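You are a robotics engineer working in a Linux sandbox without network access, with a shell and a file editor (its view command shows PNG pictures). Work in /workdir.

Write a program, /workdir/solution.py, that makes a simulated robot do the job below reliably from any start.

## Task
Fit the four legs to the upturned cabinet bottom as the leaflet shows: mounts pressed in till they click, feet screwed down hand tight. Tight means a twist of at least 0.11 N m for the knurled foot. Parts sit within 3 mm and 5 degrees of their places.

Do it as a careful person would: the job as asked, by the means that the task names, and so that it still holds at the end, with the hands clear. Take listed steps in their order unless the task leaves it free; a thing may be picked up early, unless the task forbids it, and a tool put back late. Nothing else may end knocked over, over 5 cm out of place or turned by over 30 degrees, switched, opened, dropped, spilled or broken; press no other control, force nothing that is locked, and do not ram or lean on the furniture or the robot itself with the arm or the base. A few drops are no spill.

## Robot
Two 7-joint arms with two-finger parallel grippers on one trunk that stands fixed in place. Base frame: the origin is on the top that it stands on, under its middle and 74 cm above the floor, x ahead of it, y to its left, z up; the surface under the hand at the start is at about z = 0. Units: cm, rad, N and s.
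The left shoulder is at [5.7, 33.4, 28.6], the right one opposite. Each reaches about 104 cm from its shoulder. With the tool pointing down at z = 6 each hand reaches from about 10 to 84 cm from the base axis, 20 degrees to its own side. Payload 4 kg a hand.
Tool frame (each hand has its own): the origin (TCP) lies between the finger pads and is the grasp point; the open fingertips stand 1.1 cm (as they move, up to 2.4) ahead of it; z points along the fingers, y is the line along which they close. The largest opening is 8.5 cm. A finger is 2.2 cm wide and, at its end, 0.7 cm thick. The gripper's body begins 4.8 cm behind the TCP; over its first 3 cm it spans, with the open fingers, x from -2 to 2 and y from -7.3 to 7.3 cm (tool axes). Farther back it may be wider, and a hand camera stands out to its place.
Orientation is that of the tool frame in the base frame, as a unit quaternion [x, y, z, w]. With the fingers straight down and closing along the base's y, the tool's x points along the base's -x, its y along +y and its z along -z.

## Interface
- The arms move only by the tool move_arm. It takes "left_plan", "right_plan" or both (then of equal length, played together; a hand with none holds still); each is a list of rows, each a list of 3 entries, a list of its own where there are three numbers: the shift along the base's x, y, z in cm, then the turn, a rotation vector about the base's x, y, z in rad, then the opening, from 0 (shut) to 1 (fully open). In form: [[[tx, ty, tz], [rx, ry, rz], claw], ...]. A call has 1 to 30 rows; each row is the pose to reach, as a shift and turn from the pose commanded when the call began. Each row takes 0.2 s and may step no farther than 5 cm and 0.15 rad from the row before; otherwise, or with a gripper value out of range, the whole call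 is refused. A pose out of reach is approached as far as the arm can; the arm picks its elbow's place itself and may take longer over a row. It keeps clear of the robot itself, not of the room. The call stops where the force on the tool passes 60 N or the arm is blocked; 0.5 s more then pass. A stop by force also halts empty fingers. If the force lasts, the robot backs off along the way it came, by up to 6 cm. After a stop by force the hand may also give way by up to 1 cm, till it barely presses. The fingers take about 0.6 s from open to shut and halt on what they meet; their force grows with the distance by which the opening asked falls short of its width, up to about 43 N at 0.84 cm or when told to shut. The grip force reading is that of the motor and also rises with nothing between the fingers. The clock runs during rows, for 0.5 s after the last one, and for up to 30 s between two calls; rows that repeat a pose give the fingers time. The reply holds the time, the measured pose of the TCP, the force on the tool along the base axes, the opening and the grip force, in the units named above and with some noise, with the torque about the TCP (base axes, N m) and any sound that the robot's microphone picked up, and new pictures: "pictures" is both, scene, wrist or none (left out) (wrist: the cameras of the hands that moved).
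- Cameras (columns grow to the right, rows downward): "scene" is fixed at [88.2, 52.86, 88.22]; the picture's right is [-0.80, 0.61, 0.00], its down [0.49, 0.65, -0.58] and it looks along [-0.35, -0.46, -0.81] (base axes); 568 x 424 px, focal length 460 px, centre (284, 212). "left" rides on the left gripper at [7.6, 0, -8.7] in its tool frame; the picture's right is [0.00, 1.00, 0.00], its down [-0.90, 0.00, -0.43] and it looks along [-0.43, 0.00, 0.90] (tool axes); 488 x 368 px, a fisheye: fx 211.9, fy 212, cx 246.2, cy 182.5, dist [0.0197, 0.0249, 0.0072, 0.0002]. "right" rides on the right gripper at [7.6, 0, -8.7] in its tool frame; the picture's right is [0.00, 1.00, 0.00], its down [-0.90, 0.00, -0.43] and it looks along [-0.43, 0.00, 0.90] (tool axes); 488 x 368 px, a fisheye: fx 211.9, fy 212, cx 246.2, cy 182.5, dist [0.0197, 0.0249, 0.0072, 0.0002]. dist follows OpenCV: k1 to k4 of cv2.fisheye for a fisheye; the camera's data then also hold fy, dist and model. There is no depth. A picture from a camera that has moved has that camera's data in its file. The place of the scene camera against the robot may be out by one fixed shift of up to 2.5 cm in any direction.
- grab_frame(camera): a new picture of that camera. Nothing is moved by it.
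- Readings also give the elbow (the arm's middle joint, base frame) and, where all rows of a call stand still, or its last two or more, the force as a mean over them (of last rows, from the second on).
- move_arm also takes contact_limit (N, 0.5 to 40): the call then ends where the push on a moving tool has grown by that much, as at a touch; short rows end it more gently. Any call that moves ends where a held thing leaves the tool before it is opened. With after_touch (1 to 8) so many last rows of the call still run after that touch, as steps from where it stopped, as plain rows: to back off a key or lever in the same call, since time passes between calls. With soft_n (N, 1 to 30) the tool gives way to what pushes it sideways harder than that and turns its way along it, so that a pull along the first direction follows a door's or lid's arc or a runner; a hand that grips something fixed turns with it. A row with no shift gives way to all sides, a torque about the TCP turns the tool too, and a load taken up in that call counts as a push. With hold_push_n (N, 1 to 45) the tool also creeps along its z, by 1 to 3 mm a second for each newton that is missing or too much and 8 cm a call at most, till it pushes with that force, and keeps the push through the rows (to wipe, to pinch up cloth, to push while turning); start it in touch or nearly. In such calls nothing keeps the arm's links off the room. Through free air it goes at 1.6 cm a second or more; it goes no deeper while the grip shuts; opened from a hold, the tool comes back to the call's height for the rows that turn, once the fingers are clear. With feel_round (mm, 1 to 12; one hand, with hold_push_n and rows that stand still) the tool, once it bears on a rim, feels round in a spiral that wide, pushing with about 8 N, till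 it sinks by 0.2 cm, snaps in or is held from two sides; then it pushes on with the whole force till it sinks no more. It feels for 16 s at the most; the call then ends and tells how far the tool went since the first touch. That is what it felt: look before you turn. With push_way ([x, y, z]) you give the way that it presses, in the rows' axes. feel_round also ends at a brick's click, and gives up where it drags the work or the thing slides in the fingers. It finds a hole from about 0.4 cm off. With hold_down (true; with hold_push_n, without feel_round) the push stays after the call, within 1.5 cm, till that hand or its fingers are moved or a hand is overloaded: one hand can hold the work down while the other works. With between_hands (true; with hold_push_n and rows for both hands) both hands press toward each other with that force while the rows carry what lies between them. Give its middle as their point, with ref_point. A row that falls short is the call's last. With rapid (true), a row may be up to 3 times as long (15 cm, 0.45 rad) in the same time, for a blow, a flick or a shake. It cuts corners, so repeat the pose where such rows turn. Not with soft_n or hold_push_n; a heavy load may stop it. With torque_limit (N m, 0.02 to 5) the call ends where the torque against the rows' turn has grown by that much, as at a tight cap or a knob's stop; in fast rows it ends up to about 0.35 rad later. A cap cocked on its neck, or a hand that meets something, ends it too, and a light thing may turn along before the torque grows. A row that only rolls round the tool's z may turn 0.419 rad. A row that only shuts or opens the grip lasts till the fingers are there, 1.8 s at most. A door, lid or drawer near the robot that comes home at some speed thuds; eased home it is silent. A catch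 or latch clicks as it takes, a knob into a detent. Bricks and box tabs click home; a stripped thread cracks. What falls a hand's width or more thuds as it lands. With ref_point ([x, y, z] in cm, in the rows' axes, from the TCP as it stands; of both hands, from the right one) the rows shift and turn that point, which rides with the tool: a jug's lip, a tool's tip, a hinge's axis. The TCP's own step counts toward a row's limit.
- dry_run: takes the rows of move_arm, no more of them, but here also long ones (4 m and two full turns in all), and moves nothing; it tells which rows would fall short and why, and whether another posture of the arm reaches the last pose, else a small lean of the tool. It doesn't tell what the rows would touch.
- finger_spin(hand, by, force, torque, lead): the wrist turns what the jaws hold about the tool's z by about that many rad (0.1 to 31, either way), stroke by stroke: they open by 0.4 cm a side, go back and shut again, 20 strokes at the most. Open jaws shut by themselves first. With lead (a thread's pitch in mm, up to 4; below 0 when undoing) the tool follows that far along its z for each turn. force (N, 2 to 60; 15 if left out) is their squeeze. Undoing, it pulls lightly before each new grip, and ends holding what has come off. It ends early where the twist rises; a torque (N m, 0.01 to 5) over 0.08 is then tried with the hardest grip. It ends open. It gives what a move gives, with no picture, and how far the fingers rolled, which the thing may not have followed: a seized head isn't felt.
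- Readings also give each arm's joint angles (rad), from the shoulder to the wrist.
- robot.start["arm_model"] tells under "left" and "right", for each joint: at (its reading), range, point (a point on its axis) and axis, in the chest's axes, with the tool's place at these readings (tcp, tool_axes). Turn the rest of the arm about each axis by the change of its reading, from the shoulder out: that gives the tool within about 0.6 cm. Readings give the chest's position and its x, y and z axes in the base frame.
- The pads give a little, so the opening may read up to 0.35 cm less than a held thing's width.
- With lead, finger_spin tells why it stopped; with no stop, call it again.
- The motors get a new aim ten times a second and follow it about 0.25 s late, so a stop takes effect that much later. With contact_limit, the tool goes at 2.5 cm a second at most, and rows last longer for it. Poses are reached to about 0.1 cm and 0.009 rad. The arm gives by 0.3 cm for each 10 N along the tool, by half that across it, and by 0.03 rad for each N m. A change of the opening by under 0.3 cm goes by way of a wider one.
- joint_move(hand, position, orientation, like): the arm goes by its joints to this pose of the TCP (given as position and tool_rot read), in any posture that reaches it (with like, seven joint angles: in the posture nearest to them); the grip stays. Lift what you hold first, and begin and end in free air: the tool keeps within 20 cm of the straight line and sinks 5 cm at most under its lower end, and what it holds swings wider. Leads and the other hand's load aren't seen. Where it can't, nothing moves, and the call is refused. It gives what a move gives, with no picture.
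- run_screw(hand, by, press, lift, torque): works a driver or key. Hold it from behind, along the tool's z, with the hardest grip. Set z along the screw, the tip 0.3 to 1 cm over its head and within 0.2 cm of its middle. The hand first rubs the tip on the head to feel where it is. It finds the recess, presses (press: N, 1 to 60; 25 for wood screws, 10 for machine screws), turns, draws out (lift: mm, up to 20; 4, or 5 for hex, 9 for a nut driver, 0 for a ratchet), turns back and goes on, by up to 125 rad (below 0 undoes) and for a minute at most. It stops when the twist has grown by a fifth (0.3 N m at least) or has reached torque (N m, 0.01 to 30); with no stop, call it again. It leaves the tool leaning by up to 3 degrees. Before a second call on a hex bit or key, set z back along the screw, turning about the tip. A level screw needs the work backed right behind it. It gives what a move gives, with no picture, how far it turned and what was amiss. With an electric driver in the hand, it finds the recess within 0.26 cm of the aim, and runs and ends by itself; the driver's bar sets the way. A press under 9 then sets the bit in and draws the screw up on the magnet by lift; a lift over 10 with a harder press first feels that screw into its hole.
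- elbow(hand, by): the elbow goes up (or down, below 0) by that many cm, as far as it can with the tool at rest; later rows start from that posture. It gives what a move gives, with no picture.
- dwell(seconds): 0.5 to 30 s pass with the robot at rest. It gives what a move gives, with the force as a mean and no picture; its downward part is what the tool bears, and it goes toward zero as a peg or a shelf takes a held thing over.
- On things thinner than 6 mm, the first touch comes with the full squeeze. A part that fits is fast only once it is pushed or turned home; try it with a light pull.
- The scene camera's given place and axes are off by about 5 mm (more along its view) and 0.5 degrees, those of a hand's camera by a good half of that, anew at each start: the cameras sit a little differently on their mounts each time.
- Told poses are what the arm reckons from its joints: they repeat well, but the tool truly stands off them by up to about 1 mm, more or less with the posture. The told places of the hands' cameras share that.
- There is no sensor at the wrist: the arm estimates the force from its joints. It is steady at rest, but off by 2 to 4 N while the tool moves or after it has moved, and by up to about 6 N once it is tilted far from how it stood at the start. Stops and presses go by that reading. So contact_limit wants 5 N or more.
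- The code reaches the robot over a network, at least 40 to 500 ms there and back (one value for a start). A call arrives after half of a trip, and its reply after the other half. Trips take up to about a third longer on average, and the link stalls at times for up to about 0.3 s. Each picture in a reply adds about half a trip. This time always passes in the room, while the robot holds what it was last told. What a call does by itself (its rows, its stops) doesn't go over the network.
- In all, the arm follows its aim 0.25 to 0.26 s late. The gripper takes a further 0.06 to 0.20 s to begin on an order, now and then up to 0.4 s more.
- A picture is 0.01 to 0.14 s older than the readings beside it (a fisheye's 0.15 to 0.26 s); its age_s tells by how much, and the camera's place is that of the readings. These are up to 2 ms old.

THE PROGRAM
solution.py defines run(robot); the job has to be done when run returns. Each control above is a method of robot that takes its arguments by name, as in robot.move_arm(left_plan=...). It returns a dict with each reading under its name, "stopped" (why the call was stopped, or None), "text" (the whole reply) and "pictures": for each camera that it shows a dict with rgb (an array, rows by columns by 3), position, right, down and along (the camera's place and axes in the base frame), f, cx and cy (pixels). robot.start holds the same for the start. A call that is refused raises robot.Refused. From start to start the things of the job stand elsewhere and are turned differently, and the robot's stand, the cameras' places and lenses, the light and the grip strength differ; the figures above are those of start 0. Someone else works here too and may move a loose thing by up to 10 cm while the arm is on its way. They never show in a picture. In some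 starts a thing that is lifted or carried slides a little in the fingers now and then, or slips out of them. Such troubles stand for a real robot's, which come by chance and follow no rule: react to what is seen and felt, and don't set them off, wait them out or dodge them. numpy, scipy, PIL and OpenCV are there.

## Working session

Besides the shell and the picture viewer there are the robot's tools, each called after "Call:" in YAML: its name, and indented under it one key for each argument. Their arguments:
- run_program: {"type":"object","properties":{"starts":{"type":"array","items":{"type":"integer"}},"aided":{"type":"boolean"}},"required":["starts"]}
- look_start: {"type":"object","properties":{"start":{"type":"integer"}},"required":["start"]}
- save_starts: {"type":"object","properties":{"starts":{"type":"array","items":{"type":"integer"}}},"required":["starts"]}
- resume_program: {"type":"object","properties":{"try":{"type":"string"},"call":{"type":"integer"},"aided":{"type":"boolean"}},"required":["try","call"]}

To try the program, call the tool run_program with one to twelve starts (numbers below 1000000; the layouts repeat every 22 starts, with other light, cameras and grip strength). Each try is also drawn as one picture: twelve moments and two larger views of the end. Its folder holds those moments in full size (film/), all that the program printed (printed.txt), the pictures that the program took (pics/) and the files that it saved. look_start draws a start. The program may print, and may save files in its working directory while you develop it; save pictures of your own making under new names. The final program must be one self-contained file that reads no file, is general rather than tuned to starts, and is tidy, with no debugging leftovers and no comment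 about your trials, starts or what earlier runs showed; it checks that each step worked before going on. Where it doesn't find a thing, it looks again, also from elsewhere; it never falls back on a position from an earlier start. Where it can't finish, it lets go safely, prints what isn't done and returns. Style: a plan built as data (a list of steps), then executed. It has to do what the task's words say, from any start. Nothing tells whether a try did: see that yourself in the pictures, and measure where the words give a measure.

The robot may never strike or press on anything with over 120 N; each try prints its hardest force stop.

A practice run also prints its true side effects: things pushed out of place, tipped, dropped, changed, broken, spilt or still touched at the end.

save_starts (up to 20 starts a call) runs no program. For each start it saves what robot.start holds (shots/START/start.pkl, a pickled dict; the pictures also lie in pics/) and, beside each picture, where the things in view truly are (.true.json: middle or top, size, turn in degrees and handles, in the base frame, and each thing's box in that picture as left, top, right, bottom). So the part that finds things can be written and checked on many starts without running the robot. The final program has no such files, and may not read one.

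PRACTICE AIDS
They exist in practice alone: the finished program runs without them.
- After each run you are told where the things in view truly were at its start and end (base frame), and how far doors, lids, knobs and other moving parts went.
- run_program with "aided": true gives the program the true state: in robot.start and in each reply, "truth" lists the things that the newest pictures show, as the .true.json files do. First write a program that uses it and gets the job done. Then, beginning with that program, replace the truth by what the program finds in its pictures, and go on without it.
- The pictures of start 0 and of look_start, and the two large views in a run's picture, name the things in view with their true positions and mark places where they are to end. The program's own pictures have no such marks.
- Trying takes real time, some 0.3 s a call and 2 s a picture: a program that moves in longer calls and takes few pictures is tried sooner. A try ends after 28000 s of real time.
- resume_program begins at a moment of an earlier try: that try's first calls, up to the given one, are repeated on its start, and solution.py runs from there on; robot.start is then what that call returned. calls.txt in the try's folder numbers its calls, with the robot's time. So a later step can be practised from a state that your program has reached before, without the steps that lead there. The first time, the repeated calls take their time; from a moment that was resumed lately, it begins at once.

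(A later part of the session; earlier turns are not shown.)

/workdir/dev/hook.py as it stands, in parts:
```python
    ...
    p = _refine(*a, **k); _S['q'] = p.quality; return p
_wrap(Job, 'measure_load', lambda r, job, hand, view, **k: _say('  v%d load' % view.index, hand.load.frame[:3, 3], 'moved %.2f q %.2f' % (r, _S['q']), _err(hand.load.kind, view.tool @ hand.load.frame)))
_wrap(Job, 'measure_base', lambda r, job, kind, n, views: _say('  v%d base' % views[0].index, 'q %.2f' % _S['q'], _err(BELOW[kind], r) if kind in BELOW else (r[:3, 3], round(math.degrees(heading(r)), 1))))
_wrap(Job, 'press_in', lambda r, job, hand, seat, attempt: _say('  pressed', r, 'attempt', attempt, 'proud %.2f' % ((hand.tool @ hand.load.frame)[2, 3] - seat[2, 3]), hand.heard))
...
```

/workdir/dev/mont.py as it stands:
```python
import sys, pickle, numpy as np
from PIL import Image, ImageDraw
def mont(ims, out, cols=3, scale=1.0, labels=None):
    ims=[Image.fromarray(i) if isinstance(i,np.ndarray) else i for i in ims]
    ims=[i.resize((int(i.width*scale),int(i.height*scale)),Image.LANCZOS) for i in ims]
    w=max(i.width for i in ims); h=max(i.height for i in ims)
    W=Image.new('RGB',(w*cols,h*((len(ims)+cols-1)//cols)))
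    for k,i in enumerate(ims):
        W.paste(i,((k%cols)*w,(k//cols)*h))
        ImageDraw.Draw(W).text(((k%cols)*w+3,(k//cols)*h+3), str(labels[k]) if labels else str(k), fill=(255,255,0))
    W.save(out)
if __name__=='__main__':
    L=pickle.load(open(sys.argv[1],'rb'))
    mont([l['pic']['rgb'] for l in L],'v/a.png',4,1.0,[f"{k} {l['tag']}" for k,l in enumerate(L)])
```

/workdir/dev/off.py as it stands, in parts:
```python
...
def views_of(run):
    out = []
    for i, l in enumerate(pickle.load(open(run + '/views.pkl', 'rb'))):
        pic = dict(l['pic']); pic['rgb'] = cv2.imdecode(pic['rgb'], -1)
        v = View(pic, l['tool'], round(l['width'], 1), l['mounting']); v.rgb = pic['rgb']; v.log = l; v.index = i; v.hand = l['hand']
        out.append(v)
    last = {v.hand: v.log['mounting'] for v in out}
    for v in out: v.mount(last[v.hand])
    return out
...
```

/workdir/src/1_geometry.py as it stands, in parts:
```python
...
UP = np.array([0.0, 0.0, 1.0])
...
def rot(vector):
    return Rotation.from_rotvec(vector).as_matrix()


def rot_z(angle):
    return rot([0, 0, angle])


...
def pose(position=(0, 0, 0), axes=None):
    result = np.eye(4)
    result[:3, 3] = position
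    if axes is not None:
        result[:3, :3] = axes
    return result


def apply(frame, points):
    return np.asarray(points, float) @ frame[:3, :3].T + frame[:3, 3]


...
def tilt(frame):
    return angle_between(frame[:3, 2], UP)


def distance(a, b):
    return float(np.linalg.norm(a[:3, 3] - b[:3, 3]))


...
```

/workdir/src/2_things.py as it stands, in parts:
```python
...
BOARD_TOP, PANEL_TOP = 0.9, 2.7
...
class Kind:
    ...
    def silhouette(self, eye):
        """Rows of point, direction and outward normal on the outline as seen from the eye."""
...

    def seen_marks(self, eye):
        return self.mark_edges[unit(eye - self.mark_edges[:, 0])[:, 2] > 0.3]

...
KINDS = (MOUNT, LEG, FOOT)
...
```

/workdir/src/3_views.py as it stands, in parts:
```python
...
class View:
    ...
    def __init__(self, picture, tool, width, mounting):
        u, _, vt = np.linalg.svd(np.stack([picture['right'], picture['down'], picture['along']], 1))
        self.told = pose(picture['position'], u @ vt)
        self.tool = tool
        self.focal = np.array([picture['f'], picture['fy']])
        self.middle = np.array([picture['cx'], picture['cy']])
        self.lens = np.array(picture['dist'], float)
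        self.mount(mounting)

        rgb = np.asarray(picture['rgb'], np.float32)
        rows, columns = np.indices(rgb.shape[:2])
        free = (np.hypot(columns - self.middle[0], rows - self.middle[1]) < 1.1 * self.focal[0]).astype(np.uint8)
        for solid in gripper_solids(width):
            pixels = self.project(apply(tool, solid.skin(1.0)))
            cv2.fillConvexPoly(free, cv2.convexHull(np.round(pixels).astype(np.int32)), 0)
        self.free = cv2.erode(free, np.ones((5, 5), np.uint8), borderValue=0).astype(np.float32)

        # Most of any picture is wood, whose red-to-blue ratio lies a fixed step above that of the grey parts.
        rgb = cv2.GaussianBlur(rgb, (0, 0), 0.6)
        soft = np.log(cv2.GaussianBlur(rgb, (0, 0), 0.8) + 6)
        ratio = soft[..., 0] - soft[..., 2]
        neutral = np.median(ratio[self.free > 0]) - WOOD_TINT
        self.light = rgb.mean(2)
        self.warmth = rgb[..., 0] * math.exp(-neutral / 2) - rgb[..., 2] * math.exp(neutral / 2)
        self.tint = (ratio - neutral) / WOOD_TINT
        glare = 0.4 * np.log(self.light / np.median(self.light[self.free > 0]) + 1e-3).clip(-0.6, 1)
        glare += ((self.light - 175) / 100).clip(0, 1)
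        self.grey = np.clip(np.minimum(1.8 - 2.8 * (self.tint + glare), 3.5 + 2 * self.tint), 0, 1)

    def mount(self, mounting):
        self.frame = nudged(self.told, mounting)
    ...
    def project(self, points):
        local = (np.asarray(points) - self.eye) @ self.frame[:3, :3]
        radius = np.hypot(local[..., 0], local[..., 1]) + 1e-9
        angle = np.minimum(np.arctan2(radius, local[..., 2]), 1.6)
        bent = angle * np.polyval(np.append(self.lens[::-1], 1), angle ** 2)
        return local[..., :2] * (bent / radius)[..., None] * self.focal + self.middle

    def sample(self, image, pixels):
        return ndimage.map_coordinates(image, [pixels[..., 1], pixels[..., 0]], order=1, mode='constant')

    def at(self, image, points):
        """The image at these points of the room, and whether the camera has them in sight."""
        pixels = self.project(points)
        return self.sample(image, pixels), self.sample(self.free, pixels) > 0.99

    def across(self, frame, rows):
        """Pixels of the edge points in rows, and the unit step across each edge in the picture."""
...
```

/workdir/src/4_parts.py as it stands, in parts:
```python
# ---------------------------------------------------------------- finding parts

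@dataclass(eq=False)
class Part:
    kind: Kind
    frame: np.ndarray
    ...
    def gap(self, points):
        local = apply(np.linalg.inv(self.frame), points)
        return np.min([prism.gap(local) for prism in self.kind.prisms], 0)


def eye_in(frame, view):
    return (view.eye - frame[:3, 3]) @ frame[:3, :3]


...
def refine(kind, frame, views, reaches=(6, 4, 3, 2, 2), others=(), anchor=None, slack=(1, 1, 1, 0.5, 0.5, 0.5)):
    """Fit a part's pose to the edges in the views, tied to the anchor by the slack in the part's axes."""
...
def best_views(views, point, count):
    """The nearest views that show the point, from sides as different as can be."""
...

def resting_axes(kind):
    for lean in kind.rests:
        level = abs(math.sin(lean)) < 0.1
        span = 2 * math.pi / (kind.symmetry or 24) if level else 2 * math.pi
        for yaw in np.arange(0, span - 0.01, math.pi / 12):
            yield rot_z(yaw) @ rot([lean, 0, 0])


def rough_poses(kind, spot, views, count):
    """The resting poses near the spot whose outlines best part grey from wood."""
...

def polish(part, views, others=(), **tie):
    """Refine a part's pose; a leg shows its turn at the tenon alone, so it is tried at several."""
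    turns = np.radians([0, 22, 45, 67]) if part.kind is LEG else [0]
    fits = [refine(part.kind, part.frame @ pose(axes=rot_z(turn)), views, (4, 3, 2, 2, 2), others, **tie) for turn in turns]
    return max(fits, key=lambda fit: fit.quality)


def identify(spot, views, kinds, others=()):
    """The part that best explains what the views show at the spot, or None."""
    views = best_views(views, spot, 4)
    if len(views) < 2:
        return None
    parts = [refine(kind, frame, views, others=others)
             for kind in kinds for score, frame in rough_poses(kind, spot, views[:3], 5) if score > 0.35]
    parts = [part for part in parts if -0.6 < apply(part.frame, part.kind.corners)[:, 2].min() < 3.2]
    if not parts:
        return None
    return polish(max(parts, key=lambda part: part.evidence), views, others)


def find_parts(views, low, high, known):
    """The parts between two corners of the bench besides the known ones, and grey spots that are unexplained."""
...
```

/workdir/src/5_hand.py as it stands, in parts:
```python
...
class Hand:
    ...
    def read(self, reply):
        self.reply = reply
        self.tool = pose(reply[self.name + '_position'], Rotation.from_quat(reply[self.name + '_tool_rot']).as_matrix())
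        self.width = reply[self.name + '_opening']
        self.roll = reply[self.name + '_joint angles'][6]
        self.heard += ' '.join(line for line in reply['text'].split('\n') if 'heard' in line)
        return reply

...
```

```bash
cd /workdir && cat > dev/t2.py <<'EOF'
exec(open('/workdir/dev/off.py').read())
for run, rng, mid in (('runs/014_start100', range(26, 43), np.array([53.09, -6.94])), ('runs/014_start101', range(1, 25), np.array([52.97, -2.02]))):
    V = views_of(run)
    views = [V[i] for i in rng]
    t = time.time()
    parts, spots = find_parts(views, mid - [36, 46], mid + [26, 48], [])
    print(time.time() - t)
    for p in parts: print(p.kind.name, p.frame[:3, 3], round(p.quality, 2), round(np.degrees(tilt(p.frame))))
    print(np.array(spots) - np.append(mid, 0))
mont([v.rgb for v in V[1:25]], 'v/a.png', 6, 0.55)
EOF
python dev/t2.py
```

```text
20.848424673080444
leg [69.37 16.47  4.99] 0.85 0
leg [63.27 31.87  5.02] 0.83 0
leg [43.17 35.77  5.01] 0.74 1
mount [ 31.48 -37.58   1.74] 0.96 0
foot [35.16 22.17  1.89] 0.82 3
foot [ 45.74 -39.08   2.78] 0.82 2
foot [ 60.32 -45.69   2.79] 0.88 2
leg [37.68 30.57  6.49] 0.5 179
mount [ 70.28 -44.47   2.29] 0.88 8
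foot [53.39 31.26  2.79] 0.9 1
mount [ 73.59 -33.23   2.24] 0.75 102
mount [ 57.32 -31.83   3.23] 0.78 94
leg [ 16.54 -54.8    5.58] 0.49 104
[[ -3.93 -45.67   9.51]
 [  0.21 -45.81   8.44]
 [-22.27 -46.     9.17]
 [ -7.05 -45.77   9.02]
 [-33.24 -43.7    9.79]
 [ 24.9   39.44  11.11]
 [-29.04  21.9    7.75]
 [ 24.93  43.73  11.16]
 [-22.6   47.17   9.3 ]
 [ 25.12  28.75  10.93]
 [ 25.18  46.49  11.  ]
 [ 25.12  34.85  11.11]
 [ -1.7  -45.84   8.82]]
26.486810445785522
leg [62.8  39.67  5.05] 0.89 0
leg [72.21  4.61  4.19] 0.66 0
leg [44.3  39.22  5.06] 0.85 0
leg [69.22 28.18  5.04] 0.9 0
foot [ 43.23 -43.38   2.96] 0.87 1
foot [ 30.67 -37.31   2.  ] 0.89 1
mount [ 50.85 -27.08   3.03] 0.89 0
mount [ 54.54 -34.86   3.02] 0.91 6
foot [50.37 21.37  2.98] 0.9 1
mount [ 62.65 -27.09   3.03] 0.91 0
foot [34.51 33.15  1.92] 0.8 58
mount [ 70.24 -39.29   2.35] 0.76 22
[[ -3.95 -45.62   9.17]
 [ 25.01   1.06   9.46]
 [-34.79 -45.02   7.17]
 [ -7.5  -45.55   7.46]
 [-33.18 -43.72   9.15]
 [  0.18 -45.81   8.16]
 [ 25.3    4.32   8.28]
 [-22.31 -46.     8.64]
 [-35.47 -22.95   3.85]
 [ 24.82  41.44  10.69]
 [ 22.24   7.95   2.76]
 [-33.51 -45.53   7.31]
 [ 25.01  45.16  10.6 ]
 [-11.19 -43.42   5.62]
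 [ 24.74  38.7   10.87]
 [-25.53  19.22   6.16]
 [ -1.7  -45.86   8.83]
 [ -9.96 -45.35   4.93]]
```

View /workdir/v/a.png

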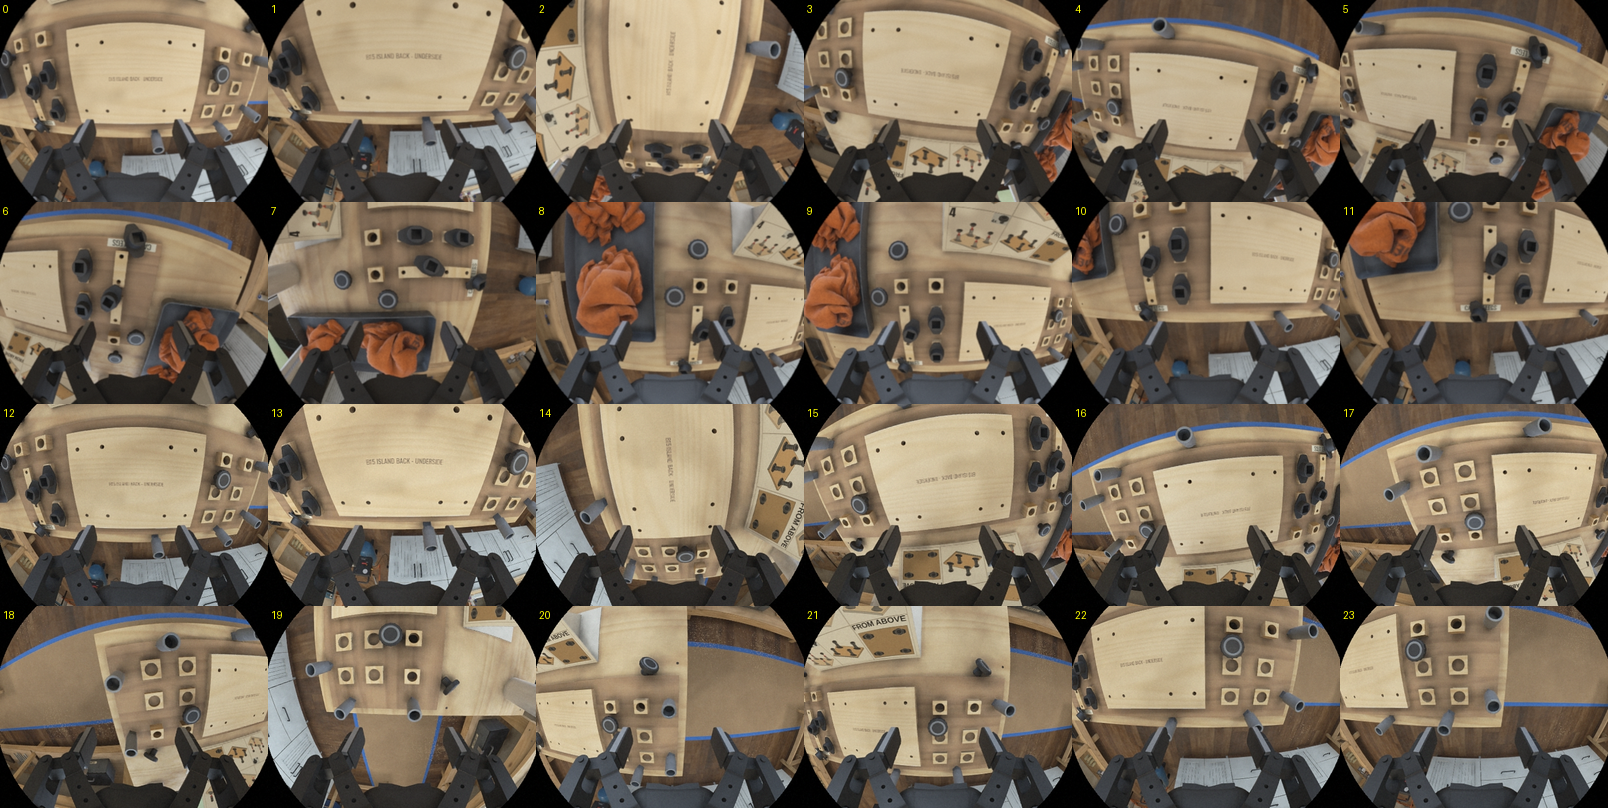

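```bash
cd /workdir && cat dev/t_survey.py; python - <<'EOF'
import re
p='src/4_parts.py'
s=open(p).read()
a=s.index('def resting_axes(kind):'); b=s.index('def polish(')
s=s[:a]+'''def rough_poses(kind, lean, spot, views):
    """The two poses with this lean near the spot whose outlines best part grey from wood, with their scores."""
    steps = np.arange(-3.0, 3.1, 0.6)
    span = 2 * math.pi / (kind.symmetry or 24) if abs(math.sin(lean)) < 0.1 else 2 * math.pi
    ranked = []
    for yaw in np.arange(0, span - 0.01, math.pi / 12):
        axes = rot_z(yaw) @ rot([lean, 0, 0])
        places = np.array(list(itertools.product(steps + spot[0], steps + spot[1], SUPPORTS))) + kind.height(axes) * UP
        frame = pose(places.mean(0), axes)
        total, weight = np.zeros(len(places)), np.full(len(places), 15.0)
        for view in views:
            pixels, normals = view.across(frame, kind.silhouette(eye_in(frame, view))[::2])
            pixels = pixels + (view.project(places) - view.project(frame[:3, 3]))[:, None]
            inner, outer = (view.index(pixels + side * normals) for side in (-2, 2))
            usable = view.free[inner] * view.free[outer]
            total += ((view.soft_grey[inner] - 0.7 * view.soft_grey[outer]) * usable).sum(1)
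            weight += usable.sum(1)
        ranked.append(((total / weight).max(), pose(places[np.argmax(total / weight)], axes)))
    return sorted(ranked, key=lambda entry: -entry[0])[:2]


'''+s[b:]
a=s.index('def identify(')
s=s[:a]+'''def identify(spot, views, others):
    """The part that best explains what the views show at the spot, or None."""
    views = best_views(views, spot, 4)
    if len(views) < 2:
        return None
    rough = [(score, kind, frame) for kind in KINDS for lean in kind.rests
             for score, frame in rough_poses(kind, lean, spot, views[:3])]
    least = max(0.35, max(score for score, _, _ in rough) - 0.2)
    parts = [refine(kind, frame, views, others=others) for score, kind, frame in rough if score > least]
    parts = [part for part in parts if -0.6 < apply(part.frame, part.kind.corners)[:, 2].min() < PANEL_TOP + 0.7]
    if not parts:
        return None
    return polish(max(parts, key=lambda part: part.evidence), views, others)


def find_parts(views, low, high, known, taken):
    """The parts between two corners of the bench besides the known ones, and grey spots that are unexplained.

    Room that looks grey from all sides is explained piece by piece; taken(points) tells where no part can be."""
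    cell = 0.7
    axes = [np.arange(a, b, cell) for a, b in zip(low, high)] + [np.arange(1.2, 12, cell)]
    voxels = np.stack(np.meshgrid(*axes, indexing='ij'), -1)
    grey, seen = np.zeros(voxels.shape[:3]), np.zeros(voxels.shape[:3])
    for view in views:
        value, in_sight = view.at(view.grey, voxels)
        in_sight &= np.linalg.norm(voxels - view.eye, axis=-1) < 48
        grey += value * in_sight
        seen += in_sight
    solid = (seen >= 2) & (grey > 0.75 * seen)
    solid[solid] = ~taken(voxels[solid])
    for part in known:
        solid[solid] = part.gap(voxels[solid]) > 1.2
    parts, spots = [], []
    for _ in range(30):
        lumps = ndimage.label(solid)[0]
        solid &= np.isin(lumps, lumps[voxels[..., 2] < 5.5])
        bulk = ndimage.gaussian_filter(solid.sum(2) * cell, 1.5)
        if bulk.max() < 0.7:
            break
        apart = np.linalg.norm(voxels[..., :2] - voxels[:, :, 0, :2].reshape(-1, 2)[bulk.argmax()], axis=-1)
        spot = voxels[solid & (apart < 3)].mean(0)
        part = identify(spot, views, known + parts)
        solid &= apart > 2
        if part and part.quality > 0.45 and all(distance(part.frame, other.frame) > 2.5 for other in known + parts):
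            parts.append(part)
            solid[solid] = part.gap(voxels[solid]) > 1.2
        else:
            spots.append(spot)
    return parts, spots


'''
s=s.replace('''# ---------------------------------------------------------------- finding parts
''','''# ---------------------------------------------------------------- finding parts

SUPPORTS = (0, 0.9, 1.8, 2.7)   # heights that a loose part may rest on

''')
open(p,'w').write(s)
p='src/3_views.py'
s=open(p).read()
s=s.replace('''3.5 + 2 * self.tint), 0, 1)
''','''3.5 + 2 * self.tint), 0, 1)
        self.soft_grey = cv2.GaussianBlur(self.grey, (0, 0), 1.5)
''')
s=s.replace('''    def sample(self, image, pixels):''','''    def index(self, pixels):
        whole = np.clip(np.round(pixels).astype(int), 0, np.array(self.free.shape[::-1]) - 1)
        return whole[..., 1], whole[..., 0]

    def sample(self, image, pixels):''')
open(p,'w').write(s)
p='src/2_things.py'
s=open(p).read()
s=s.replace('''    def seen_marks(self, eye):''','''    def height(self, axes):
        """How high its middle lies over what it rests on, when it is turned so."""
        return -(self.corners @ axes[2]).min()

    def seen_marks(self, eye):''')
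open(p,'w').write(s)
EOF
sed -i 's/v.index = i/v.n = i/' dev/off.py; sed -i 's/v\.index/v.n/g; s/view\.index/view.n/g; s/views\[0\]\.index/views[0].n/g' dev/hook.py
```

```text
from lib import *
from multiprocessing import Pool
def one(run):
    V,T=load(run); lt=[t for t in T if t['name']=='leg leaflet'][0]; T=[t for t in T if t['name'] in NAMES]
    S=[v for v in V if v.tag!='close']
    t0=time.time(); spots=grey_spots(S,CAL[run,'right'][0]); t1=time.time()
    out=[f'{run} spots {len(spots)} {t1-t0:.1f}s']; got=set(); res=[]
    F,q=find_leaflet([v for v in V if v.tag=='survey'],CAL[run,'right'][0]); out[0]+=f" leaflet {F[:2,3]-lt['centre'][:2]} {np.degrees(heading(F))+90-lt['yaw']:.0f} q {q:.2f}"
    for s in spots:
        p=identify(s,S,KINDS)
        if p is None: continue
        k=int(np.argmin([np.linalg.norm(p.frame[:3,3]-t['centre']) for t in T])); t=T[k]; d=p.frame[:3,3]-t['centre']
        if np.linalg.norm(d)<3:
            ey=np.degrees(wrap(heading(p.frame)-math.radians(t['yaw']),2*math.pi/(p.kind.symmetry or 1e3))); et=np.degrees(tilt(p.frame))-t['tilt']
            ok=NAMES[t['name']] is p.kind and np.linalg.norm(d)<0.4 and abs(et)<5 and (abs(ey)<6 or t['tilt']>45)
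            got.add(k); res.append((p.kind.name,p.frame,p.quality,ok,t))
            if not ok or p.quality<0.6: out.append(f"  {'ok ' if ok else 'BAD'} {t['name']} {t['centre']} tilt {t['tilt']} -> {p.kind.name} {d} ey {ey:.1f} et {et:.1f} q {p.quality:.2f} {p.evidence:.0f}")
        elif p.quality>0.4: out.append(f'  false {p.kind.name} {p.frame[:3,3]} q {p.quality:.2f} {p.evidence:.0f}')
    for k,t in enumerate(T):
        if k not in got: out.append(f"  MISSED {t['name']} {t['centre']} {t['tilt']}")
    out[0]+=f' {time.time()-t1:.1f}s'
    return run,'\n'.join(out),res
if __name__=='__main__':
    R={}
    with Pool(2) as P:
        for run,txt,res in P.imap(one,RUNS): print(txt); R[run]=res
    pickle.dump(R,open('dev/survey.pkl','wb'))
```

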